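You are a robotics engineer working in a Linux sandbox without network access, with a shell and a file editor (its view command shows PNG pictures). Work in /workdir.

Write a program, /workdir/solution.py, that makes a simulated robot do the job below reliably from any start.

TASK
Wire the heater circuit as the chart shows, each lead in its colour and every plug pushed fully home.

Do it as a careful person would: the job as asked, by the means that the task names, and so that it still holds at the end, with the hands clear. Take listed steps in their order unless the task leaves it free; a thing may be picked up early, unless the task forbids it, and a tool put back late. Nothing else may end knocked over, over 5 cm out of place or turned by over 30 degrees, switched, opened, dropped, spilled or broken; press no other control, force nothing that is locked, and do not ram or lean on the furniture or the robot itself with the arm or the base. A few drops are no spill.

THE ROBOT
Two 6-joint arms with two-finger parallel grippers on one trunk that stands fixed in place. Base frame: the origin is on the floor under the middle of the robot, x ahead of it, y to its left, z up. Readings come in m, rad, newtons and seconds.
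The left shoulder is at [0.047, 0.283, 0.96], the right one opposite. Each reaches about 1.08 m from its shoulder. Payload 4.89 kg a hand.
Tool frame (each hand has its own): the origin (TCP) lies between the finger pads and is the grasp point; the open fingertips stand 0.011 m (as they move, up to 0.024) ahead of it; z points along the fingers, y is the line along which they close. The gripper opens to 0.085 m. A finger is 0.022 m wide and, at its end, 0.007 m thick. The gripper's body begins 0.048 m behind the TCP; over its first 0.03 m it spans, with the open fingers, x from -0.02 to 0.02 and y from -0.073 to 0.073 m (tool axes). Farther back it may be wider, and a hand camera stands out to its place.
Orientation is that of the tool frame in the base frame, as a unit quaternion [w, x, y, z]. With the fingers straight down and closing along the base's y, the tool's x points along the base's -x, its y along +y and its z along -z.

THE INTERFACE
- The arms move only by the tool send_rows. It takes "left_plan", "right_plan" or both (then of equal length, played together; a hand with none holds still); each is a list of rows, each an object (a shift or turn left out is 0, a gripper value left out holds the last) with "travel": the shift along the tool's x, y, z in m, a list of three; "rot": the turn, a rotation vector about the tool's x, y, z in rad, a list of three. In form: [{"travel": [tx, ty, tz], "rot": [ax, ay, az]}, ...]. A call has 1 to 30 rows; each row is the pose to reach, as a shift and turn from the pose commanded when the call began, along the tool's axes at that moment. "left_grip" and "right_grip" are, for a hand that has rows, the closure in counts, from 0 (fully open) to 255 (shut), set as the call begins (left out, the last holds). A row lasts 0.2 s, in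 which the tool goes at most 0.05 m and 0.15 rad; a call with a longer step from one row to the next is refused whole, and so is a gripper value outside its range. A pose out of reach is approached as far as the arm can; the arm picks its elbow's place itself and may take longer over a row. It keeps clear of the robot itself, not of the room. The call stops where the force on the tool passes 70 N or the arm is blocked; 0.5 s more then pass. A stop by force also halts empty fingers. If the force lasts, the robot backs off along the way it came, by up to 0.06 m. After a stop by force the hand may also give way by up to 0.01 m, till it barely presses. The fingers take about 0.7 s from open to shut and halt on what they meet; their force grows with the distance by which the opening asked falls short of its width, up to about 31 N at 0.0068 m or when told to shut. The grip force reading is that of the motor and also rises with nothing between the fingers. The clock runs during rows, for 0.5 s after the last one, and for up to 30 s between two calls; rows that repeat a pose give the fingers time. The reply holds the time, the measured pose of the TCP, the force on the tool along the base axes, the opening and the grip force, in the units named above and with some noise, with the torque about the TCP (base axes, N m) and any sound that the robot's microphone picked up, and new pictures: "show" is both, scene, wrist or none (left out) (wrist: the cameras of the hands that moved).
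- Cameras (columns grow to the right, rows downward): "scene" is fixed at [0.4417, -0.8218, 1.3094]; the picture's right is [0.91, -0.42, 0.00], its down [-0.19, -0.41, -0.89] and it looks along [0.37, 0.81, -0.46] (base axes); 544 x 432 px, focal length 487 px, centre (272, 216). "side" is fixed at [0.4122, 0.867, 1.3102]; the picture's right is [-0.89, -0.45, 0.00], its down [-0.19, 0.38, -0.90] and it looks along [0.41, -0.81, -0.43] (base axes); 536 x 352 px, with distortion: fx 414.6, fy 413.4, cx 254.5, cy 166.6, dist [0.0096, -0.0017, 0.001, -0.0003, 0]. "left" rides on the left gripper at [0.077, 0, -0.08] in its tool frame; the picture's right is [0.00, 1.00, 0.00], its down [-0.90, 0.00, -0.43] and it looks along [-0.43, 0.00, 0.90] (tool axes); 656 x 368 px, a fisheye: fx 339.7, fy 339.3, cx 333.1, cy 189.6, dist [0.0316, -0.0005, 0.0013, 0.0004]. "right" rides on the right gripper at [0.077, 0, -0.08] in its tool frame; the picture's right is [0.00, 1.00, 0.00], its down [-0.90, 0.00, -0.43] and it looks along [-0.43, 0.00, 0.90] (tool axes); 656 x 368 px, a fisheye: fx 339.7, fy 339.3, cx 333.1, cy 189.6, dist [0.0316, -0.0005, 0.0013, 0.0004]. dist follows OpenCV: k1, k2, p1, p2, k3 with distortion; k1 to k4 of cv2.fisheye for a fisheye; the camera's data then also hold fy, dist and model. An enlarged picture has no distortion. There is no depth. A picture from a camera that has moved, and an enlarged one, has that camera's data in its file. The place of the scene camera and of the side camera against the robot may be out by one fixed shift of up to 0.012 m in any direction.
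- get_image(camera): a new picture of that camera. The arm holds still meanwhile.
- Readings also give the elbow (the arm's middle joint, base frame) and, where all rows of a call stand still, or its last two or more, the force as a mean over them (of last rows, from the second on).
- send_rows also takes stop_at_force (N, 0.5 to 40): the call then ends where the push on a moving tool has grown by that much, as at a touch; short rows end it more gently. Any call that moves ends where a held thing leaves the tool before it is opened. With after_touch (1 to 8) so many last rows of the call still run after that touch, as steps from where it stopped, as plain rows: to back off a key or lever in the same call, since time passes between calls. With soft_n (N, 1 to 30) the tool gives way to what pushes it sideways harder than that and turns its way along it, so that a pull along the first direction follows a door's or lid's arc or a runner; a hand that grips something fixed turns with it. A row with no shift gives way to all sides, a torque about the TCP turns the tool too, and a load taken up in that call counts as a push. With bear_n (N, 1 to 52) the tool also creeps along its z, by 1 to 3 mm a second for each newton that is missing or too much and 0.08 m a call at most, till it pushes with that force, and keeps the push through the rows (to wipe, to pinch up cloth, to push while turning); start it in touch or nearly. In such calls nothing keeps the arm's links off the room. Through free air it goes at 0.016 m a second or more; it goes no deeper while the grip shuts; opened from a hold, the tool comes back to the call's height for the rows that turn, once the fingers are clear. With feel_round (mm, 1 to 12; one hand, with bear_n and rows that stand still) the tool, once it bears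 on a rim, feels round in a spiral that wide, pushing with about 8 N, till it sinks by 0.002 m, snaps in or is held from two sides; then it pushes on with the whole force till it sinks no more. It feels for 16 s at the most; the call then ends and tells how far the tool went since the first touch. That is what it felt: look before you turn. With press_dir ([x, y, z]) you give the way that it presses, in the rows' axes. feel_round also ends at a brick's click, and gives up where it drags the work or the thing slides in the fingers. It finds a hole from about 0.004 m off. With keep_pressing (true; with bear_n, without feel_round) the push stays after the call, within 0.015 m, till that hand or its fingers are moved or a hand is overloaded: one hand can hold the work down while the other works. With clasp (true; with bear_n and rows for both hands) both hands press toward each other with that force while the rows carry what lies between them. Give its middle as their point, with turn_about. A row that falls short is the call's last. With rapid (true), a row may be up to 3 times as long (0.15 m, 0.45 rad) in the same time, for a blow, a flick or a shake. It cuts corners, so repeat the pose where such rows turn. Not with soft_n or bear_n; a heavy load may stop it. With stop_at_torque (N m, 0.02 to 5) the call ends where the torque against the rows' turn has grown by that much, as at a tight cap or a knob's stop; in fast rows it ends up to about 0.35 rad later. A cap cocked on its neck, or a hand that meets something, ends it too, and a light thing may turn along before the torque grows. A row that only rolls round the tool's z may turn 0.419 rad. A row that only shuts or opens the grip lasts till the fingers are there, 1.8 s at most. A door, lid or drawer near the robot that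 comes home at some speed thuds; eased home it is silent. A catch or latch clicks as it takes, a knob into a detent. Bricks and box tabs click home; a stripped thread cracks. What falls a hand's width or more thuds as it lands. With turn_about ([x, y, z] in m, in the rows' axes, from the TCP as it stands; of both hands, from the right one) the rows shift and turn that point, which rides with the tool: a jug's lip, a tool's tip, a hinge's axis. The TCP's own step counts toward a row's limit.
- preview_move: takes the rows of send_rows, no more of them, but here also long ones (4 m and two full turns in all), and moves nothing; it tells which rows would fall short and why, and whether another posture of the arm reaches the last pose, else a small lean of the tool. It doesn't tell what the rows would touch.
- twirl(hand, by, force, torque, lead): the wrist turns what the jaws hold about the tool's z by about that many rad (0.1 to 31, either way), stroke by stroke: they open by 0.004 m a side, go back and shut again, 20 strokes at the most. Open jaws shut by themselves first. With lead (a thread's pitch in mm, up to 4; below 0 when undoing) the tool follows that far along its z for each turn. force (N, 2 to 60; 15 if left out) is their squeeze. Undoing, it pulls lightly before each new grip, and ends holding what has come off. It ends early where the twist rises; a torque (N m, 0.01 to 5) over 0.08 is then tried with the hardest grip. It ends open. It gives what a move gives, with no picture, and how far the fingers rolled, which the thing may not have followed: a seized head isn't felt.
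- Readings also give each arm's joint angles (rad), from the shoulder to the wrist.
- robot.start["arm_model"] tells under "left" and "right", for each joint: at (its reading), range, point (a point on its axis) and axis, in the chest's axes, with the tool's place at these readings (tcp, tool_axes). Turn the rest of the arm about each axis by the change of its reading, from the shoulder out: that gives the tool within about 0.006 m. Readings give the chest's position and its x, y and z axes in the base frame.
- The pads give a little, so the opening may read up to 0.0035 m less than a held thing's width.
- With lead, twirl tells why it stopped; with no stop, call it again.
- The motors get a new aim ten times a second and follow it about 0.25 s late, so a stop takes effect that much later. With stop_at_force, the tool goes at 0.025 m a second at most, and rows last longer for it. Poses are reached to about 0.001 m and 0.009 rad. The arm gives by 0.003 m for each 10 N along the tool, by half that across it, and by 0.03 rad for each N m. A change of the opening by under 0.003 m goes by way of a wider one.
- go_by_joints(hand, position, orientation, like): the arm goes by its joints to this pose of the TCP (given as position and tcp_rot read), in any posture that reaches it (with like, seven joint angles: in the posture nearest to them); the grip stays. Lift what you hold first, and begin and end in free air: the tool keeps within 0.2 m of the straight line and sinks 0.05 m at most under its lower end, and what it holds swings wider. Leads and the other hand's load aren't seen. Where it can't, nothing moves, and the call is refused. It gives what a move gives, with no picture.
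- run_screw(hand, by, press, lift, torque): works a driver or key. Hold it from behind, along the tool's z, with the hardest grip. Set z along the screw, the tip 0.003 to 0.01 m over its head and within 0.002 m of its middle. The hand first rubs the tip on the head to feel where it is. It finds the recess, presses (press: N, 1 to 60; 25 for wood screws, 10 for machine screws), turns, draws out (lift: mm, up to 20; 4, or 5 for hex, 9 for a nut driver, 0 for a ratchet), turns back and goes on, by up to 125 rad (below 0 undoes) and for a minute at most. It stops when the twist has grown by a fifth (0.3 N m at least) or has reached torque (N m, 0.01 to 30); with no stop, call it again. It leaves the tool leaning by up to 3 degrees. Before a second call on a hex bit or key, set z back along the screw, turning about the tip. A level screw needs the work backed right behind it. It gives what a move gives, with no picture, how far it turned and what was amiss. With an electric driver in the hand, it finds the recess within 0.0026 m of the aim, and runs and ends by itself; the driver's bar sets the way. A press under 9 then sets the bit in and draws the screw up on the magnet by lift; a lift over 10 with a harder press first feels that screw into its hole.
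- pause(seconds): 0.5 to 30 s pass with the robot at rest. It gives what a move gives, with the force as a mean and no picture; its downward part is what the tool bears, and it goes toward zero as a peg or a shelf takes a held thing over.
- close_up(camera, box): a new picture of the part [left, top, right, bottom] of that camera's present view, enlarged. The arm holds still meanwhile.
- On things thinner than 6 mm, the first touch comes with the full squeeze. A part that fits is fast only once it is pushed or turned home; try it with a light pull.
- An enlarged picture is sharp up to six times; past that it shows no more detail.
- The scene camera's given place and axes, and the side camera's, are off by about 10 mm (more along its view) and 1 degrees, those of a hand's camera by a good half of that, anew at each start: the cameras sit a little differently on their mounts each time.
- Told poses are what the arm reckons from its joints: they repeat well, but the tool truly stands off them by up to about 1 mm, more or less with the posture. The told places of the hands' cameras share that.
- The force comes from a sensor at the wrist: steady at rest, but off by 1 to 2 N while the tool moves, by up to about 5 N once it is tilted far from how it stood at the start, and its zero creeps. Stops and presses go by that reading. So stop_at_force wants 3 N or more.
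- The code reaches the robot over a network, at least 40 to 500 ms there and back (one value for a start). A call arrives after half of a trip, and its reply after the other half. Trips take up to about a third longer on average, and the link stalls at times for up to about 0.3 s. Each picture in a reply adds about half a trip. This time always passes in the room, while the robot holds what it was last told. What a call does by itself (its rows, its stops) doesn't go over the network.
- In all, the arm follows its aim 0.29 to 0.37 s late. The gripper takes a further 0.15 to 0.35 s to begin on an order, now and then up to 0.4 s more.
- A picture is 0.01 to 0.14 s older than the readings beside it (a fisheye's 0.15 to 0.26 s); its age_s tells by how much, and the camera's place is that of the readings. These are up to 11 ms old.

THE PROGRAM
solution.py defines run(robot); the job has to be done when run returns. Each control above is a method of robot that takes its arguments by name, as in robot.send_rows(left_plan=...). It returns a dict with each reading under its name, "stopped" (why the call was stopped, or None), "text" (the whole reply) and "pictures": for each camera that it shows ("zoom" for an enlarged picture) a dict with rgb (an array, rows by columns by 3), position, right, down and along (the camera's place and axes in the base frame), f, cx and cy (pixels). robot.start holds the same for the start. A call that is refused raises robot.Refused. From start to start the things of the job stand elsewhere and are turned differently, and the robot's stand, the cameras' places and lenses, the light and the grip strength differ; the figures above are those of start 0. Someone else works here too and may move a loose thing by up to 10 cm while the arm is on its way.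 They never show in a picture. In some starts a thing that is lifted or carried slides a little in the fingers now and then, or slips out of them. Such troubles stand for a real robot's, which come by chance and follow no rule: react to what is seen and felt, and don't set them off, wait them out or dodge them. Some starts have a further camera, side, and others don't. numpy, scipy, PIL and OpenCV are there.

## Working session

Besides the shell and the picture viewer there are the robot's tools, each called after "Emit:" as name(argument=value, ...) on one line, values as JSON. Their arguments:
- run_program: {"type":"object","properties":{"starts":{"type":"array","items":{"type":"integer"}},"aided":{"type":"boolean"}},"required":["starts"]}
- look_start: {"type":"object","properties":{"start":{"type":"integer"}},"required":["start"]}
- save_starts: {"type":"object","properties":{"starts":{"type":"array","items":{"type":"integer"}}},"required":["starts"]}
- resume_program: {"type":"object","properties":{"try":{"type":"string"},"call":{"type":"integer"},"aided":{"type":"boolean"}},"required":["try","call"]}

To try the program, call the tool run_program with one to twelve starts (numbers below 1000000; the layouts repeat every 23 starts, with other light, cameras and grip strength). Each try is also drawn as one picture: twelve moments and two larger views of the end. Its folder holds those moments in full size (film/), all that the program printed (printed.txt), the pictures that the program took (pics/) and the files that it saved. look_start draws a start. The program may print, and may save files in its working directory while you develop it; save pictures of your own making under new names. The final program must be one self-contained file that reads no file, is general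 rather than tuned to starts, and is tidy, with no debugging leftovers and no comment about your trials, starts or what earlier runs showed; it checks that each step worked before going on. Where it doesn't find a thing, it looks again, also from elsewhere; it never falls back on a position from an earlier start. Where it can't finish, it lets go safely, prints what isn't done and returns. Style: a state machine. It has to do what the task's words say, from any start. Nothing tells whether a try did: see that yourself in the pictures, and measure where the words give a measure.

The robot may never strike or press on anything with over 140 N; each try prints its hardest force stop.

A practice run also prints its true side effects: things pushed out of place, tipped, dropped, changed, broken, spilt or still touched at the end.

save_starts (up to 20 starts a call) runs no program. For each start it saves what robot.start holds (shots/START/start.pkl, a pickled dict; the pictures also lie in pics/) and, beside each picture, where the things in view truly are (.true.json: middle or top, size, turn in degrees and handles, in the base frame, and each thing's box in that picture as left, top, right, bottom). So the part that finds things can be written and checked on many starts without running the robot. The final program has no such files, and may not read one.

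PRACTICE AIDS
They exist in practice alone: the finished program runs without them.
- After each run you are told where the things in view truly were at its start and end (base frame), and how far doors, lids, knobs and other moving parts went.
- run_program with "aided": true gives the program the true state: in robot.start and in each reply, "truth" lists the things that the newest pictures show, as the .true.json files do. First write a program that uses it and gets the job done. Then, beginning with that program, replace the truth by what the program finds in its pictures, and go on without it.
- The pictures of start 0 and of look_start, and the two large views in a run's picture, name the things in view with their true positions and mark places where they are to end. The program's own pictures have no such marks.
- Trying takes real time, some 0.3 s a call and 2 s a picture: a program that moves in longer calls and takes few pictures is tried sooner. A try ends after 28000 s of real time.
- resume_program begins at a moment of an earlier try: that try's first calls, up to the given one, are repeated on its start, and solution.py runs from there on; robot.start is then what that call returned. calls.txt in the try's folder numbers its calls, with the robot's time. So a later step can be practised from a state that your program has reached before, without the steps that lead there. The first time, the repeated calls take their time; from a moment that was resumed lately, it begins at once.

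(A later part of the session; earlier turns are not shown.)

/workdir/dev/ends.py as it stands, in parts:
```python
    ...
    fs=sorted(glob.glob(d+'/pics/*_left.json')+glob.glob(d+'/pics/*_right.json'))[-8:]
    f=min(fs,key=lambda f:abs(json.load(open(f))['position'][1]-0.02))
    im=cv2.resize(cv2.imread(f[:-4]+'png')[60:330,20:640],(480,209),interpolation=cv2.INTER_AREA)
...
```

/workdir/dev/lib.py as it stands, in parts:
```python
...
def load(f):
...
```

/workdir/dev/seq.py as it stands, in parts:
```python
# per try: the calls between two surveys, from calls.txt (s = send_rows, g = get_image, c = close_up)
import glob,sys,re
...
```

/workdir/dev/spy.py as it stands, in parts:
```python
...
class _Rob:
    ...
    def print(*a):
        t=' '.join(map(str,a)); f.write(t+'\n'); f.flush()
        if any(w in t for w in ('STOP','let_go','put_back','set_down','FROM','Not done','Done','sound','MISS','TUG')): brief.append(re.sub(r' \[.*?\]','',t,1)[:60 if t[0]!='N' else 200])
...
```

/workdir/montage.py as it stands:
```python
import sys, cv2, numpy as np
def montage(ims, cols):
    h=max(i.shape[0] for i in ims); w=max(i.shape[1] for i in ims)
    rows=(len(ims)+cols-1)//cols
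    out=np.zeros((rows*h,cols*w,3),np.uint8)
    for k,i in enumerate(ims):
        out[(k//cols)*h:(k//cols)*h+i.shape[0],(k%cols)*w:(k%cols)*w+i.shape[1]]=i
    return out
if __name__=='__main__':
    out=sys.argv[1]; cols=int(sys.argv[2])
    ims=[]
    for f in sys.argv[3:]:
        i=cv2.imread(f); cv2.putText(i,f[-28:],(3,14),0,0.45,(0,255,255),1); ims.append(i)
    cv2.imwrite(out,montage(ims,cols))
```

View /workdir/view/a.png

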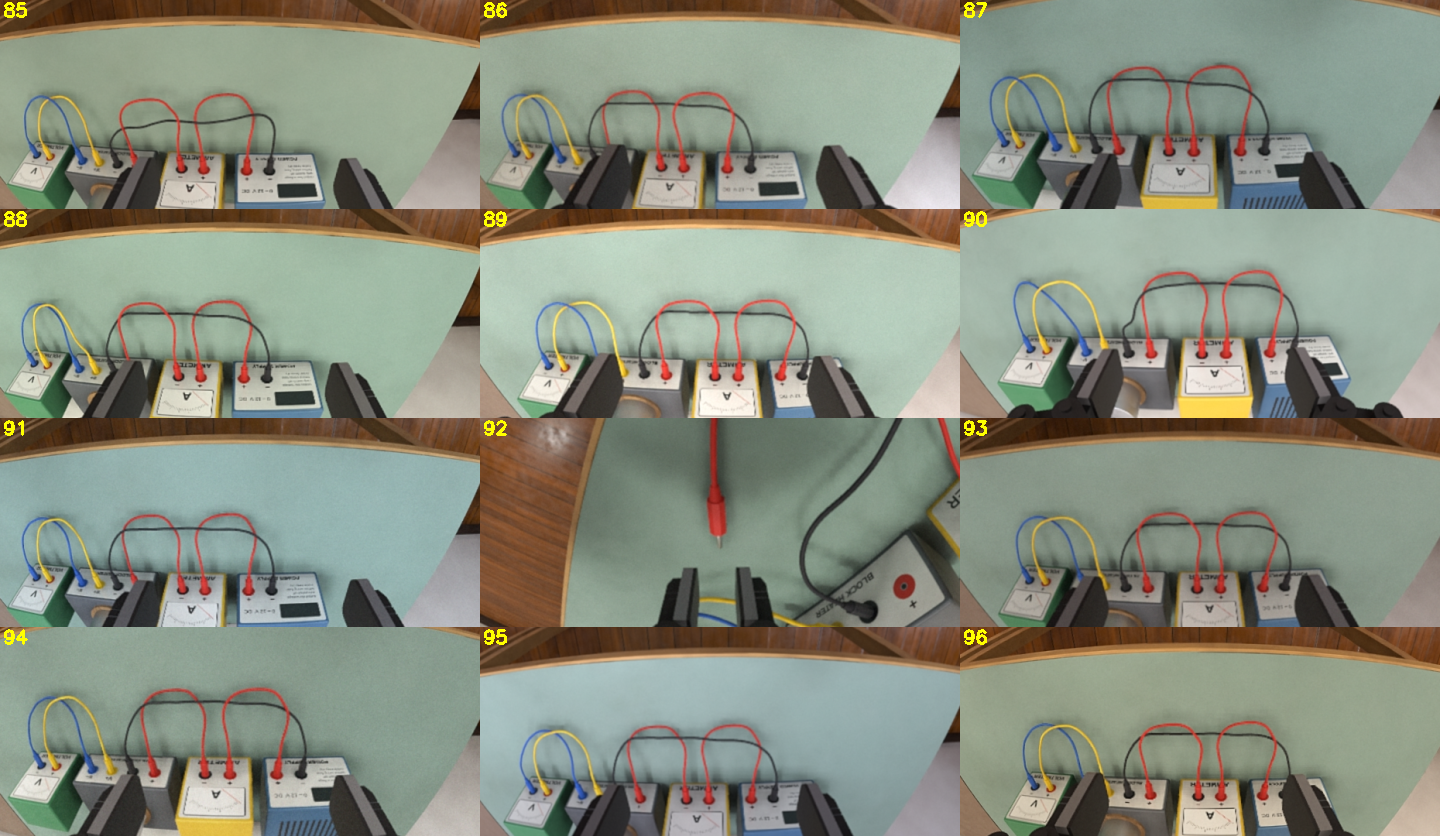

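```bash
cd /workdir && python3 - <<'E'
import glob,json,cv2,numpy as np
from montage import montage
def L(n,pat): return sorted(glob.glob(f'runs/029_start{n}/pics/*{pat}.png'))
def num(f): return int(f.split('/')[-1][:3])
def tile(f,size):
    im=cv2.imread(f)
    if im.shape[0]>400: im=np.pad(cv2.resize(im,(size[1],size[1]),interpolation=cv2.INTER_AREA),((0,0),((size[0]-size[1])//2,)*2,(0,0)))
    else: im=cv2.resize(im,size,interpolation=cv2.INTER_AREA)
    im=im.copy(); cv2.putText(im,f[14:].replace('/pics/',' ')[:-4],(3,16),0,0.5,(0,255,255),1); return im
# picture numbers follow their own count: map them to calls by order
def by_call(n):
    C=[l.split() for l in open(f'runs/029_start{n}/calls.txt') if l[0].isdigit()]
    calls=[int(c[0]) for c in C if c[3]!='send_rows']; P=[f for f in L(n,'') if num(f)>0]
    assert len(P)==len(calls),(len(P),len(calls)); return list(zip(calls,P))
def near(n,call,y):
    fs=[f for c,f in by_call(n) if call-12<=c<=call and 'zoom' not in f]
    return min(fs,key=lambda f:abs(json.load(open(f[:-3]+'json'))['position'][1]-y))
z=[f for c,f in by_call(94) if 135<=c<=182 and 'zoom' in f]; print(z)
fs=[near(92,310,0.11),near(85,203,0.11),near(95,273,-0.11)]+z[:4]+[near(94,155,0.11),near(94,155,-0.11)]
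cv2.imwrite('view/a.png',montage([tile(f,(500,280)) for f in fs],3))
E
```

```text
['runs/029_start94/pics/165_zoom.png', 'runs/029_start94/pics/183_zoom.png', 'runs/029_start94/pics/191_zoom.png', 'runs/029_start94/pics/210_zoom.png']
```

View /workdir/view/a.png

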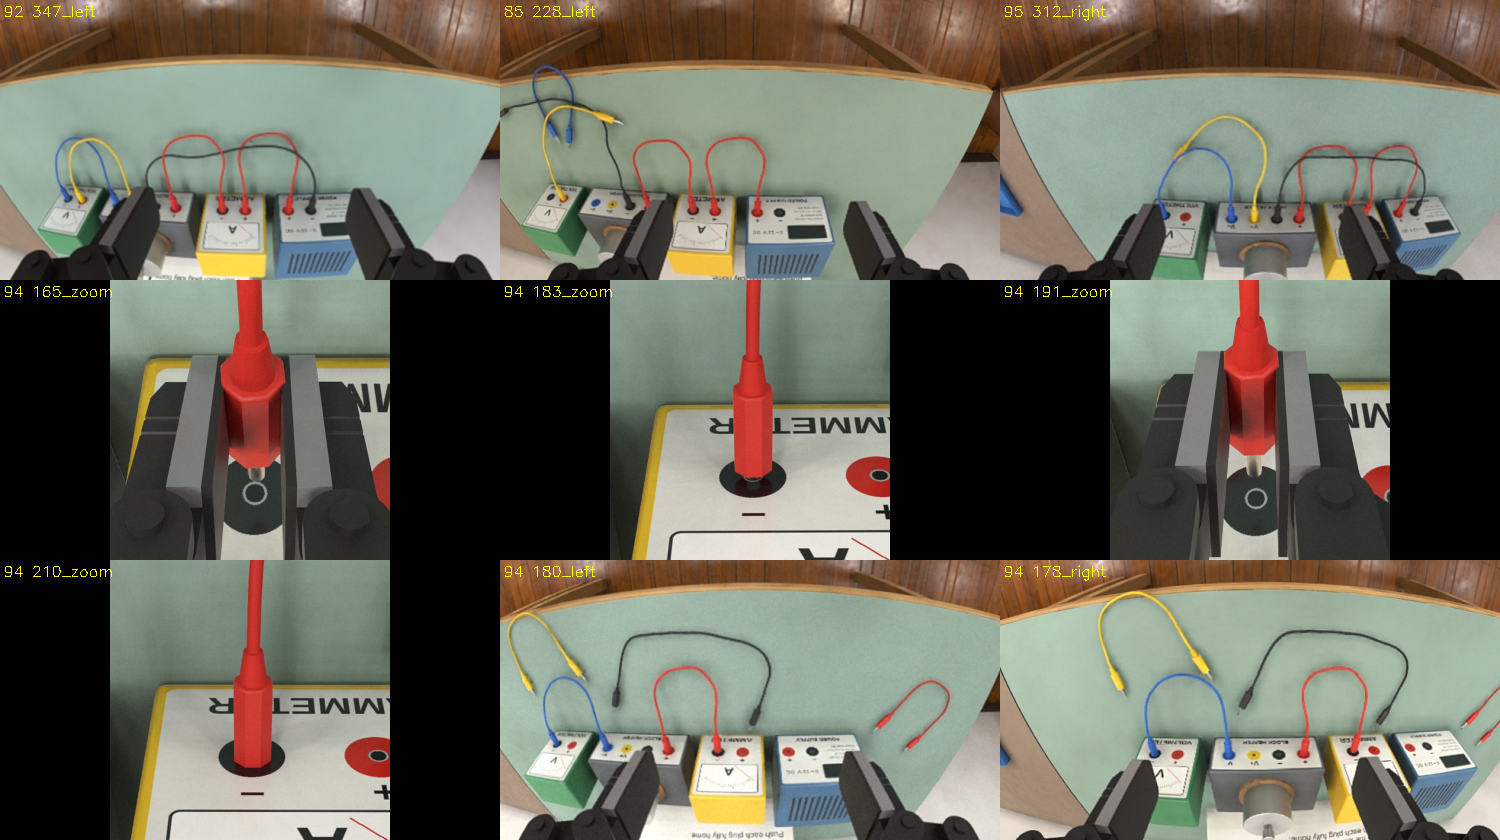

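Emit:
run_program(starts=[97,98,99,100,101,102,103,104,105,106,107])

```text
start 97: the program ran to its end; ended at 668 s after 348 calls; force stops 0; side effects: none; picture: runs/030_start97/film.png
truly, at the start (base frame, m): red lead middle [0.556, 0.343, 0.734]; red plug middle [0.639, 0.402, 0.746], turned -87.0 degrees; red plug middle [0.644, 0.292, 0.746], turned -87.0 degrees; red lead middle [0.716, 0.082, 0.743]; red plug middle [0.796, 0.147, 0.746], turned -83.0 degrees; red plug middle [0.809, 0.038, 0.746], turned -83.0 degrees; black lead middle [0.677, -0.082, 0.743]; black plug middle [0.808, -0.005, 0.746], turned -109.0 degrees; black plug middle [0.737, -0.227, 0.746], turned -111.0 degrees; yellow lead middle [0.728, -0.451, 0.743]; yellow plug middle [0.769, -0.356, 0.746], turned -55.0 degrees; yellow plug middle [0.832, -0.446, 0.746], turned -55.0 degrees; blue lead middle [0.712, -0.236, 0.743]; blue plug middle [0.775, -0.154, 0.746], turned -70.0 degrees; blue plug middle [0.814, -0.257, 0.746], turned -69.0 degrees
truly, at the end (base frame, m): red lead middle [0.749, 0.121, 0.762]; red plug middle [0.83, 0.095, 0.785], turned -90.0 degrees; red plug middle [0.83, 0.17, 0.785], turned -90.0 degrees; red lead middle [0.744, 0.012, 0.769]; red plug middle [0.83, 0.055, 0.785], turned -90.0 degrees; red plug middle [0.83, -0.03, 0.785], turned -90.0 degrees; black lead middle [0.748, 0.074, 0.756]; black plug middle [0.83, 0.21, 0.785], turned -90.0 degrees; black plug middle [0.83, -0.07, 0.785], turned -90.0 degrees; yellow lead middle [0.747, -0.172, 0.768]; yellow plug middle [0.83, -0.11, 0.785], turned -90.0 degrees; yellow plug middle [0.83, -0.235, 0.785], turned -90.0 degrees; blue lead middle [0.746, -0.212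, 0.77]; blue plug middle [0.83, -0.15, 0.785], turned -90.0 degrees; blue plug middle [0.83, -0.275, 0.785], turned -90.0 degrees
Done: all ten plugs are home.

start 98: the program ran to its end; ended at 744 s after 347 calls; force stops 0; side effects: none; picture: runs/030_start98/film.png
truly, at the start (base frame, m): red lead middle [0.643, 0.424, 0.744]; red plug middle [0.678, 0.524, 0.746], turned -49.0 degrees; red plug middle [0.743, 0.435, 0.746], turned -49.0 degrees; red lead middle [0.659, 0.35, 0.743]; red plug middle [0.762, 0.36, 0.746], turned -117.0 degrees; red plug middle [0.712, 0.261, 0.746], turned -117.0 degrees; black lead middle [0.663, 0.032, 0.742]; black plug middle [0.801, 0.101, 0.746], turned -112.0 degrees; black plug middle [0.714, -0.112, 0.746], turned -112.0 degrees; yellow lead middle [0.754, -0.337, 0.743]; yellow plug middle [0.804, -0.247, 0.746], turned -61.0 degrees; yellow plug middle [0.857, -0.344, 0.746], turned -61.0 degrees; blue lead middle [0.691, -0.033, 0.743]; blue plug middle [0.755, 0.048, 0.746], turned -71.0 degrees; blue plug middle [0.792, -0.056, 0.746], turned -70.0 degrees
truly, at the end (base frame, m): red lead middle [0.745, 0.232, 0.766]; red plug middle [0.83, 0.27, 0.785], turned -90.0 degrees; red plug middle [0.83, 0.195, 0.785], turned -90.0 degrees; red lead middle [0.747, 0.115, 0.764]; red plug middle [0.83, 0.155, 0.785], turned -90.0 degrees; red plug middle [0.83, 0.07, 0.785], turned -90.0 degrees; black lead middle [0.747, 0.171, 0.758]; black plug middle [0.83, 0.31, 0.785], turned -90.0 degrees; black plug middle [0.83, 0.03, 0.785], turned -90.0 degrees; yellow lead middle [0.746, -0.072, 0.77]; yellow plug middle [0.83, -0.01, 0.785], turned -90.0 degrees; yellow plug middle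 [0.83, -0.135, 0.785], turned -90.0 degrees; blue lead middle [0.746, -0.112, 0.769]; blue plug middle [0.83, -0.05, 0.785], turned -90.0 degrees; blue plug middle [0.83, -0.175, 0.785], turned -90.0 degrees; dropper middle [0.7, -0.785, 0.785], turned -90.0 degrees
Done: all ten plugs are home.

start 99: the program ran to its end; ended at 673 s after 317 calls; force stops 0; side effects: none; picture: runs/030_start99/film.png
truly, at the start (base frame, m): red lead middle [0.625, 0.446, 0.743]; red plug middle [0.715, 0.495, 0.746], turned -94.0 degrees; red plug middle [0.708, 0.385, 0.746], turned -94.0 degrees; red lead middle [0.647, 0.278, 0.743]; red plug middle [0.74, 0.321, 0.746], turned -97.0 degrees; red plug middle [0.727, 0.212, 0.746], turned -97.0 degrees; black lead middle [0.691, -0.02, 0.742]; black plug middle [0.817, 0.069, 0.746], turned -103.0 degrees; black plug middle [0.764, -0.155, 0.746], turned -103.0 degrees; yellow lead middle [0.755, -0.378, 0.743]; yellow plug middle [0.802, -0.286, 0.746], turned -59.0 degrees; yellow plug middle [0.859, -0.381, 0.746], turned -59.0 degrees; blue lead middle [0.618, -0.046, 0.743]; blue plug middle [0.717, -0.02, 0.746], turned -107.0 degrees; blue plug middle [0.686, -0.122, 0.746], turned -105.0 degrees
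truly, at the end (base frame, m): red lead middle [0.743, 0.182, 0.77]; red plug middle [0.83, 0.22, 0.785], turned -90.0 degrees; red plug middle [0.83, 0.145, 0.785], turned -90.0 degrees; red lead middle [0.747, 0.063, 0.763]; red plug middle [0.83, 0.105, 0.785], turned -90.0 degrees; red plug middle [0.83, 0.02, 0.785], turned -90.0 degrees; black lead middle [0.743, 0.117, 0.765]; black plug middle [0.83, 0.26, 0.785], turned -90.0 degrees; black plug middle [0.83, -0.02, 0.785], turned -90.0 degrees; yellow lead middle [0.746, -0.122, 0.77]; yellow plug middle [0.83, -0.06, 0.785], turned -90.0 degrees; yellow plug middle [0.83, -0.185, 0.785], turned -90.0 degrees; blue lead middle [0.746, -0.162, 0.768]; blue plug middle [0.83, -0.1, 0.785], turned -90.0 degrees; blue plug middle [0.83, -0.225, 0.785], turned -90.0 degrees
Done: all ten plugs are home.

start 100: the program ran to its end; ended at 654 s after 320 calls; force stops 0; side effects: none; picture: runs/030_start100/film.png
truly, at the start (base frame, m): red lead middle [0.568, 0.391, 0.738]; red plug middle [0.639, 0.465, 0.746], turned -77.0 degrees; red plug middle [0.665, 0.358, 0.746], turned -77.0 degrees; red lead middle [0.712, 0.258, 0.743]; red plug middle [0.785, 0.331, 0.746], turned -77.0 degrees; red plug middle [0.809, 0.224, 0.746], turned -77.0 degrees; black lead middle [0.639, -0.115, 0.742]; black plug middle [0.668, 0.035, 0.746], turned -59.0 degrees; black plug middle [0.786, -0.162, 0.746], turned -59.0 degrees; yellow lead middle [0.641, -0.268, 0.743]; yellow plug middle [0.744, -0.277, 0.746], turned -127.0 degrees; yellow plug middle [0.678, -0.365, 0.746], turned -127.0 degrees; blue lead middle [0.635, -0.16, 0.744]; blue plug middle [0.72, -0.101, 0.746],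 turned -86.0 degrees; blue plug middle [0.725, -0.211, 0.746], turned -88.0 degrees
truly, at the end (base frame, m): red lead middle [0.744, 0.182, 0.769]; red plug middle [0.83, 0.22, 0.785], turned -90.0 degrees; red plug middle [0.83, 0.145, 0.785], turned -90.0 degrees; red lead middle [0.746, 0.063, 0.765]; red plug middle [0.83, 0.105, 0.785], turned -90.0 degrees; red plug middle [0.83, 0.02, 0.785], turned -90.0 degrees; black lead middle [0.744, 0.118, 0.762]; black plug middle [0.83, 0.26, 0.785], turned -90.0 degrees; black plug middle [0.83, -0.02, 0.785], turned -90.0 degrees; yellow lead middle [0.746, -0.122, 0.771]; yellow plug middle [0.83, -0.06, 0.785], turned -90.0 degrees; yellow plug middle [0.83, -0.185, 0.785], turned -90.0 degrees; blue lead middle [0.746, -0.162, 0.769]; blue plug middle [0.83, -0.1, 0.785], turned -90.0 degrees; blue plug middle [0.83, -0.225, 0.785], turned -90.0 degrees
Done: all ten plugs are home.

start 101: the program ran to its end; ended at 635 s after 322 calls; force stops 0; side effects: none; picture: runs/030_start101/film.png
truly, at the start (base frame, m): red lead middle [0.717, 0.315, 0.743]; red plug middle [0.812, 0.353, 0.746], turned -101.0 degrees; red plug middle [0.793, 0.245, 0.746], turned -100.0 degrees; red lead middle [0.617, 0.171, 0.744]; red plug middle [0.695, 0.239, 0.746], turned -80.0 degrees; red plug middle [0.712, 0.131, 0.746], turned -81.0 degrees; black lead middle [0.678, 0.112, 0.742]; black plug middle [0.799, 0.205, 0.746], turned -101.0 degrees; black plug middle [0.755, -0.02, 0.746], turned -101.0 degrees; yellow lead middle [0.744, -0.389, 0.743]; yellow plug middle [0.804, -0.305, 0.746], turned -67.0 degrees; yellow plug middle [0.847, -0.406, 0.746], turned -67.0 degrees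; blue lead middle [0.658, -0.141, 0.743]; blue plug middle [0.744, -0.083, 0.746], turned -88.0 degrees; blue plug middle [0.747, -0.193, 0.746], turned -88.0 degrees
truly, at the end (base frame, m): red lead middle [0.745, 0.182, 0.765]; red plug middle [0.83, 0.22, 0.785], turned -90.0 degrees; red plug middle [0.83, 0.145, 0.785], turned -90.0 degrees; red lead middle [0.744, 0.062, 0.77]; red plug middle [0.83, 0.105, 0.785], turned -90.0 degrees; red plug middle [0.83, 0.02, 0.785], turned -90.0 degrees; black lead middle [0.743, 0.119, 0.764]; black plug middle [0.83, 0.26, 0.785], turned -90.0 degrees; black plug middle [0.83, -0.02, 0.785], turned -90.0 degrees; yellow lead middle [0.745, -0.122, 0.772]; yellow plug middle [0.83, -0.06, 0.785], turned -90.0 degrees; yellow plug middle [0.83, -0.185, 0.785], turned -90.0 degrees; blue lead middle [0.745, -0.163, 0.772]; blue plug middle [0.83, -0.1, 0.785], turned -90.0 degrees; blue plug middle [0.83, -0.225, 0.785], turned -90.0 degrees
Done: all ten plugs are home.

start 102: the program ran to its end; ended at 815 s after 392 calls; force stops 0; side effects: none; picture: runs/030_start102/film.png
truly, at the start (base frame, m): red lead middle [0.76, 0.369, 0.743]; red plug middle [0.836, 0.438, 0.746], turned -80.0 degrees; red plug middle [0.855, 0.33, 0.746], turned -80.0 degrees; red lead middle [0.597, 0.109, 0.742]; red plug middle [0.693, 0.147, 0.746], turned -101.0 degrees; red plug middle [0.672, 0.039, 0.746], turned -101.0 degrees; black lead middle [0.688, 0.028, 0.742]; black plug middle [0.785, 0.159, 0.746], turned -86.0 degrees; black plug middle [0.801, -0.07, 0.746], turned -86.0 degrees; yellow lead middle [0.779, -0.457, 0.743]; yellow plug middle [0.849, -0.381, 0.746], turned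 -75.0 degrees; yellow plug middle [0.878, -0.487, 0.746], turned -75.0 degrees; blue lead middle [0.653, -0.211, 0.743]; blue plug middle [0.739, -0.156, 0.746], turned -90.0 degrees; blue plug middle [0.74, -0.266, 0.746], turned -90.0 degrees
truly, at the end (base frame, m): red lead middle [0.745, 0.132, 0.766]; red plug middle [0.83, 0.17, 0.785], turned -90.0 degrees; red plug middle [0.83, 0.095, 0.785], turned -90.0 degrees; red lead middle [0.742, 0.012, 0.774]; red plug middle [0.83, 0.055, 0.785], turned -90.0 degrees; red plug middle [0.83, -0.03, 0.785], turned -90.0 degrees; black lead middle [0.742, 0.064, 0.759]; black plug middle [0.83, 0.21, 0.785], turned -90.0 degrees; black plug middle [0.83, -0.07, 0.785], turned -90.0 degrees; yellow lead middle [0.748, -0.17, 0.765]; yellow plug middle [0.83, -0.235, 0.785], turned -90.0 degrees; yellow plug middle [0.83, -0.11, 0.785], turned -90.0 degrees; blue lead middle [0.749, -0.212, 0.763]; blue plug middle [0.83, -0.15, 0.785], turned -90.0 degrees; blue plug middle [0.83, -0.275, 0.785], turned -90.0 degrees
Done: all ten plugs are home.

start 103: the program ran to its end; ended at 742 s after 345 calls; force stops 0; side effects: none; picture: runs/030_start103/film.png
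truly, at the start (base frame, m): red lead middle [0.821, 0.474, 0.743]; red plug middle [0.923, 0.485, 0.746], turned -116.0 degrees; red plug middle [0.875, 0.386, 0.746], turned -116.0 degrees; red lead middle [0.606, 0.293, 0.742]; red plug middle [0.709, 0.293, 0.746], turned -122.0 degrees; red plug middle [0.65, 0.2, 0.746], turned -122.0 degrees; black lead middle [0.665, -0.022, 0.742]; black plug middle [0.799, 0.05, 0.746], turned -109.0 degrees; black plug middle [0.721, -0.164, 0.746], turned -111.0 degrees; yellow lead middle [0.766, -0.313, 0.743]; yellow plug middle [0.869, -0.302, 0.746], turned -116.0 degrees; yellow plug middle [0.82, -0.401, 0.746], turned -116.0 degrees; blue lead middle [0.696, -0.03, 0.743]; blue plug middle [0.797, -0.03, 0.746], turned -122.0 degrees; blue plug middle [0.747, -0.116, 0.746], turned -116.0 degrees
truly, at the end (base frame, m): red lead middle [0.746, 0.182, 0.763]; red plug middle [0.83, 0.22, 0.785], turned -90.0 degrees; red plug middle [0.83, 0.144, 0.785], turned -90.0 degrees; red lead middle [0.744, 0.063, 0.769]; red plug middle [0.83, 0.105, 0.785], turned -90.0 degrees; red plug middle [0.83, 0.02, 0.785], turned -90.0 degrees; black lead middle [0.742, 0.121, 0.765]; black plug middle [0.83, 0.26, 0.785], turned -90.0 degrees; black plug middle [0.83, -0.02, 0.785], turned -90.0 degrees; yellow lead middle [0.744, -0.123, 0.778]; yellow plug middle [0.83, -0.06, 0.785], turned -90.0 degrees; yellow plug middle [0.83, -0.185, 0.785], turned -90.0 degrees; blue lead middle [0.745, -0.16, 0.777]; blue plug middle [0.83, -0.1, 0.785], turned -163.0 degrees; blue plug middle [0.83, -0.225, 0.785], turned -90.0 degrees
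Done: all ten plugs are home.

start 104: the program ran to its end; ended at 722 s after 344 calls; force stops 0; side effects: none; picture: runs/030_start104/film.png
truly, at the start (base frame, m): red lead middle [0.634, 0.369, 0.743]; red plug middle [0.682, 0.46, 0.746], turned -60.0 degrees; red plug middle [0.738, 0.365, 0.746], turned -60.0 degrees; red lead middle [0.675, 0.247, 0.743]; red plug middle [0.76, 0.306, 0.746], turned -88.0 degrees; red plug middle [0.764, 0.196, 0.746], turned -88.0 degrees; black lead middle [0.675, 0.041, 0.743]; black plug middle [0.758, 0.159, 0.746], turned -85.0 degrees; black plug middle [0.797, -0.059, 0.746], turned -86.0 degrees; yellow lead middle [0.781, -0.362, 0.743]; yellow plug middle [0.867, -0.305, 0.746], turned -88.0 degrees; yellow plug middle [0.87, -0.414, 0.746], turned -88.0 degrees; blue lead middle [0.689, -0.035, 0.743]; blue plug middle [0.789, 0.002, 0.746], turned -99.0 degrees; blue plug middle [0.762, -0.105, 0.746], turned -101.0 degrees
truly, at the end (base frame, m): red lead middle [0.744, 0.182, 0.769]; red plug middle [0.83, 0.22, 0.785], turned -90.0 degrees; red plug middle [0.83, 0.145, 0.785], turned -90.0 degrees; red lead middle [0.746, 0.066, 0.77]; red plug middle [0.83, 0.105, 0.785], turned -91.0 degrees; red plug middle [0.83, 0.02, 0.785], turned -90.0 degrees; black lead middle [0.746, 0.12, 0.759]; black plug middle [0.83, 0.26, 0.785], turned -90.0 degrees; black plug middle [0.83, -0.02, 0.785], turned -90.0 degrees; yellow lead middle [0.747, -0.123, 0.768]; yellow plug middle [0.83, -0.06, 0.785], turned -90.0 degrees; yellow plug middle [0.83, -0.185, 0.785], turned -90.0 degrees; blue lead middle [0.748, -0.162, 0.765]; blue plug middle [0.83, -0.1, 0.785], turned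 -90.0 degrees; blue plug middle [0.83, -0.225, 0.785], turned -90.0 degrees
Done: all ten plugs are home.

start 105: the program ran to its end; ended at 666 s after 323 calls; force stops 0; side effects: none; picture: runs/030_start105/film.png
truly, at the start (base frame, m): red lead middle [0.785, 0.348, 0.743]; red plug middle [0.865, 0.414, 0.746], turned -82.0 degrees; red plug middle [0.879, 0.305, 0.746], turned -82.0 degrees; red lead middle [0.716, 0.121, 0.743]; red plug middle [0.748, 0.219, 0.746], turned -50.0 degrees; red plug middle [0.818, 0.134, 0.746], turned -50.0 degrees; black lead middle [0.685, -0.078, 0.742]; black plug middle [0.746, 0.06, 0.746], turned -71.0 degrees; black plug middle [0.819, -0.158, 0.746], turned -71.0 degrees; yellow lead middle [0.818, -0.479, 0.743]; yellow plug middle [0.904, -0.422, 0.746], turned -88.0 degrees; yellow plug middle [0.907, -0.532, 0.746], turned -88.0 degrees; blue lead middle [0.667, -0.274, 0.743]; blue plug middle [0.728, -0.191, 0.746], turned -68.0 degrees; blue plug middle [0.769, -0.293, 0.746], turned -68.0 degrees
truly, at the end (base frame, m): red lead middle [0.793, 0.082, 0.771]; red plug middle [0.88, 0.12, 0.785], turned -90.0 degrees; red plug middle [0.88, 0.045, 0.785], turned -90.0 degrees; red lead middle [0.795, -0.039, 0.767]; red plug middle [0.88, 0.005, 0.785], turned -90.0 degrees; red plug middle [0.88, -0.08, 0.785], turned -90.0 degrees; black lead middle [0.791, 0.022, 0.769]; black plug middle [0.88, 0.16, 0.785], turned -90.0 degrees; black plug middle [0.88, -0.12, 0.785], turned -90.0 degrees; yellow lead middle [0.795, -0.223, 0.772]; yellow plug middle [0.88, -0.16, 0.785], turned -90.0 degrees; yellow plug middle [0.88, -0.285, 0.785], turned -90.0 degrees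; blue lead middle [0.796, -0.262, 0.77]; blue plug middle [0.88, -0.2, 0.785], turned -90.0 degrees; blue plug middle [0.88, -0.325, 0.785], turned -90.0 degrees
Done: all ten plugs are home.

start 106: the program ran to its end; ended at 611 s after 323 calls; force stops 0; side effects: none; picture: runs/030_start106/film.png
truly, at the start (base frame, m): red lead middle [0.717, 0.4, 0.743]; red plug middle [0.82, 0.408, 0.746], turned -118.0 degrees; red plug middle [0.769, 0.31, 0.746], turned -118.0 degrees; red lead middle [0.643, 0.19, 0.743]; red plug middle [0.723, 0.255, 0.746], turned -83.0 degrees; red plug middle [0.737, 0.146, 0.746], turned -83.0 degrees; black lead middle [0.689, -0.005, 0.742]; black plug middle [0.798, 0.103, 0.746], turned -94.0 degrees; black plug middle [0.781, -0.127, 0.746], turned -94.0 degrees; yellow lead middle [0.809, -0.378, 0.743]; yellow plug middle [0.911, -0.361, 0.746], turned -112.0 degrees; yellow plug middle [0.87, -0.463, 0.746], turned -112.0 degrees; blue lead middle [0.72, -0.288, 0.743]; blue plug middle [0.807, -0.233, 0.746], turned -90.0 degrees; blue plug middle [0.808, -0.344, 0.746], turned -90.0 degrees
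truly, at the end (base frame, m): red lead middle [0.744, 0.132, 0.769]; red plug middle [0.83, 0.17, 0.785], turned -90.0 degrees; red plug middle [0.83, 0.095, 0.785], turned -90.0 degrees; red lead middle [0.746, 0.011, 0.765]; red plug middle [0.83, 0.055, 0.785], turned -90.0 degrees; red plug middle [0.83, -0.03, 0.785], turned -90.0 degrees; black lead middle [0.742, 0.071, 0.766]; black plug middle [0.83, 0.21, 0.785], turned -90.0 degrees; black plug middle [0.83, -0.07, 0.785], turned -90.0 degrees; yellow lead middle [0.746, -0.173, 0.769]; yellow plug middle [0.83, -0.11, 0.785], turned -90.0 degrees; yellow plug middle [0.83, -0.235, 0.785], turned -90.0 degrees; blue lead middle [0.747, -0.212, 0.768]; blue plug middle [0.83, -0.15, 0.785], turned -90.0 degrees; blue plug middle [0.83, -0.275, 0.785], turned -90.0 degrees
Done: all ten plugs are home.

start 107: the program ran to its end; ended at 592 s after 323 calls; force stops 0; side effects: none; picture: runs/030_start107/film.png
truly, at the start (base frame, m): red lead middle [0.699, 0.321, 0.743]; red plug middle [0.801, 0.336, 0.746], turned -114.0 degrees; red plug middle [0.757, 0.235, 0.746], turned -114.0 degrees; red lead middle [0.769, 0.0, 0.743]; red plug middle [0.852, 0.062, 0.746], turned -85.0 degrees; red plug middle [0.861, -0.048, 0.746], turned -85.0 degrees; black lead middle [0.749, -0.093, 0.743]; black plug middle [0.845, 0.01, 0.746], turned -98.0 degrees; black plug middle [0.858, -0.209, 0.746], turned -93.0 degrees; yellow lead middle [0.659, -0.463, 0.743]; yellow plug middle [0.742, -0.402, 0.746], turned -86.0 degrees; yellow plug middle [0.75, -0.512, 0.746], turned -86.0 degrees; blue lead middle [0.769, -0.33, 0.743]; blue plug middle [0.856, -0.275, 0.746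], turned -90.0 degrees; blue plug middle [0.857, -0.386, 0.746], turned -90.0 degrees
truly, at the end (base frame, m): red lead middle [0.794, 0.032, 0.769]; red plug middle [0.88, 0.07, 0.785], turned -90.0 degrees; red plug middle [0.88, -0.005, 0.785], turned -90.0 degrees; red lead middle [0.796, -0.087, 0.765]; red plug middle [0.88, -0.045, 0.785], turned -90.0 degrees; red plug middle [0.88, -0.13, 0.785], turned -90.0 degrees; black lead middle [0.793, -0.029, 0.765]; black plug middle [0.88, 0.11, 0.785], turned -90.0 degrees; black plug middle [0.88, -0.17, 0.785], turned -90.0 degrees; yellow lead middle [0.796, -0.272, 0.771]; yellow plug middle [0.88, -0.21, 0.785], turned -90.0 degrees; yellow plug middle [0.88, -0.335, 0.785], turned -90.0 degrees; blue lead middle [0.796, -0.312, 0.769]; blue plug middle [0.88, -0.25, 0.785], turned -90.0 degrees; blue plug middle [0.88, -0.375, 0.785], turned -90.0 degrees
Done: all ten plugs are home.
```

```bash
cd /workdir && md5sum solution.py; cat > dev/seq.py <<'E'
# per try: the moves that differ from the plain one, from calls.txt (s = send_rows, g = get_image, c = close_up)
import glob,sys,re
for d in sorted(glob.glob('runs/%s*'%sys.argv[1]),key=lambda d:int(d.split('start')[1])):
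    L=[l.split() for l in open(d+'/calls.txt') if l[0].isdigit()]; s=''.join(l[3][0] for l in L)
    M=[m for m in re.finditer('sg{2,}sg{2,}sg{2,}',s)][1:]; odd=[]
    for a,b in zip(M,M[1:]):
        p=s[a.end():b.start()]
        if not re.fullmatch('(sc+)*ssg+s{3,6}c+s{6,7}',p): odd.append((a.end()+1,p,[round(float(L[i][1])-float(L[i-1][1]),1) for i in range(a.end(),b.start()) if s[i]=='s']))
    print(d[5:],len(M)-1,'moves',*odd,sep=' ')
E
python3 dev/seq.py 029; python3 dev/seq.py 030
```

```text
59413244e6e4b7db6a2d848a1152c767  solution.py
029_start85 11 moves (202, 'scssssssscssssss', [3.9, 4.1, 1.5, 4.0, 1.9, 6.7, 6.7, 1.3, 4.3, 1.7, 2.1, 0.9, 2.2, 7.2])
029_start86 10 moves
029_start87 10 moves
029_start88 10 moves
029_start89 10 moves
029_start90 10 moves
029_start91 10 moves
029_start92 10 moves
029_start93 10 moves
029_start94 12 moves (39, 'sgsggs', [1.9, 1.6, 1.8]) (154, 'scsssssscssssss', [3.9, 3.5, 1.5, 3.8, 1.9, 1.8, 1.3, 4.6, 1.5, 2.1, 0.8, 1.3, 7.1])
029_start95 11 moves (272, 'scssssssscssssss', [4.3, 4.0, 1.6, 3.9, 1.7, 6.8, 6.7, 1.7, 4.6, 1.6, 2.1, 0.9, 2.4, 7.2])
029_start96 11 moves (41, 'sgsgs', [2.3, 2.0, 2.1])
030_start97 11 moves (277, 'scssssssscssssss', [3.7, 3.8, 1.5, 3.9, 2.4, 6.7, 6.7, 1.7, 4.6, 1.7, 2.2, 0.9, 1.7, 7.2])
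030_start98 11 moves (276, 'scssssssscssssss', [4.4, 4.0, 1.6, 4.0, 1.9, 15.1, 6.9, 6.6, 4.8, 1.6, 2.2, 1.0, 1.9, 7.3])
030_start99 10 moves
030_start100 10 moves
030_start101 10 moves
030_start102 12 moves (173, 'scsssssssscssssss', [4.2, 5.4, 1.7, 4.1, 1.9, 14.6, 12.7, 6.9, 1.3, 5.1, 1.9, 2.3, 1.2, 1.7, 7.7]) (301, 'scssssssscsssssss', [4.4, 4.1, 1.7, 4.1, 1.9, 16.5, 4.5, 6.7, 5.2, 1.9, 2.3, 1.5, 1.1, 2.0, 7.3])
030_start103 11 moves (124, 'scssggsssscssss', [4.4, 5.3, 1.8, 5.5, 1.5, 10.6, 2.1, 9.7, 4.9, 1.5, 8.9])
030_start104 11 moves (123, 'scssggsssscssss', [4.3, 5.7, 1.8, 5.9, 1.4, 7.1, 1.4, 10.1, 5.1, 1.5, 9.6])
030_start105 10 moves
030_start106 10 moves
030_start107 10 moves (99, 'scssgssssscsscssssss', [3.7, 4.6, 1.7, 5.6, 1.6, 6.7, 6.7, 1.1, 5.1, 2.5, 4.7, 1.6, 2.1, 0.9, 1.3, 7.1])
```

```bash
cd /workdir && python3 - <<'E'
import glob,json,cv2,numpy as np
from montage import montage
def num(f): return int(f.split('/')[-1][:3])
def tile(f,size):
    im=cv2.imread(f)
    if im.shape[0]>400: im=np.pad(cv2.resize(im,(size[1],size[1]),interpolation=cv2.INTER_AREA),((0,0),((size[0]-size[1])//2,)*2,(0,0)))
    else: im=cv2.resize(im,size,interpolation=cv2.INTER_AREA)
    im=im.copy(); cv2.putText(im,f[14:].replace('/pics/',' ')[:-4],(3,16),0,0.5,(0,255,255),1); return im
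def by_call(n):
    C=[l.split() for l in open(f'runs/030_start{n}/calls.txt') if l[0].isdigit()]
    calls=[int(c[0]) for c in C if c[3]!='send_rows']; P=[f for f in sorted(glob.glob(f'runs/030_start{n}/pics/*.png')) if num(f)>0]
    assert len(P)==len(calls); return list(zip(calls,P))
def near(n,call,y):
    fs=[f for c,f in by_call(n) if call-11<=c<=call and 'zoom' not in f]
    return min(fs,key=lambda f:abs(json.load(open(f[:-3]+'json'))['position'][1]-y))
z=lambda n,a,b:[f for c,f in by_call(n) if a<=c<=b and 'zoom' in f]
fs=z(103,128,140)+z(104,127,140)+z(107,103,116)[:1]+z(107,103,116)[1:]+[near(97,277,0.11),near(98,276,0.11),near(102,173,-0.11),near(102,301,0.11)]
cv2.imwrite('view/a.png',montage([tile(f,(500,300)) for f in fs],3))
E
```

```text
(no output)
```

View /workdir/view/a.png

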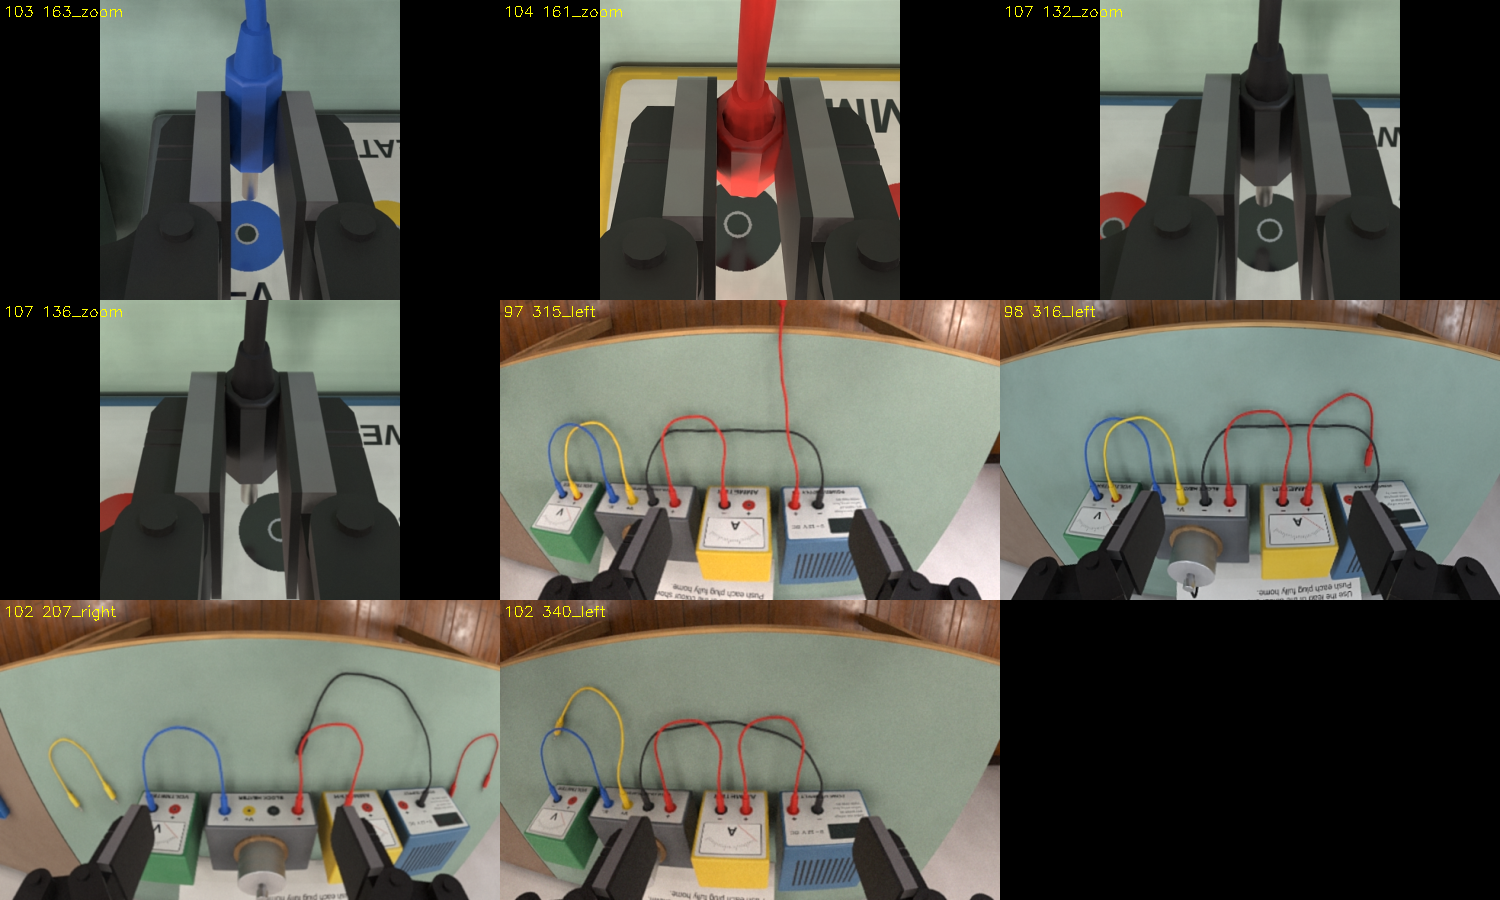

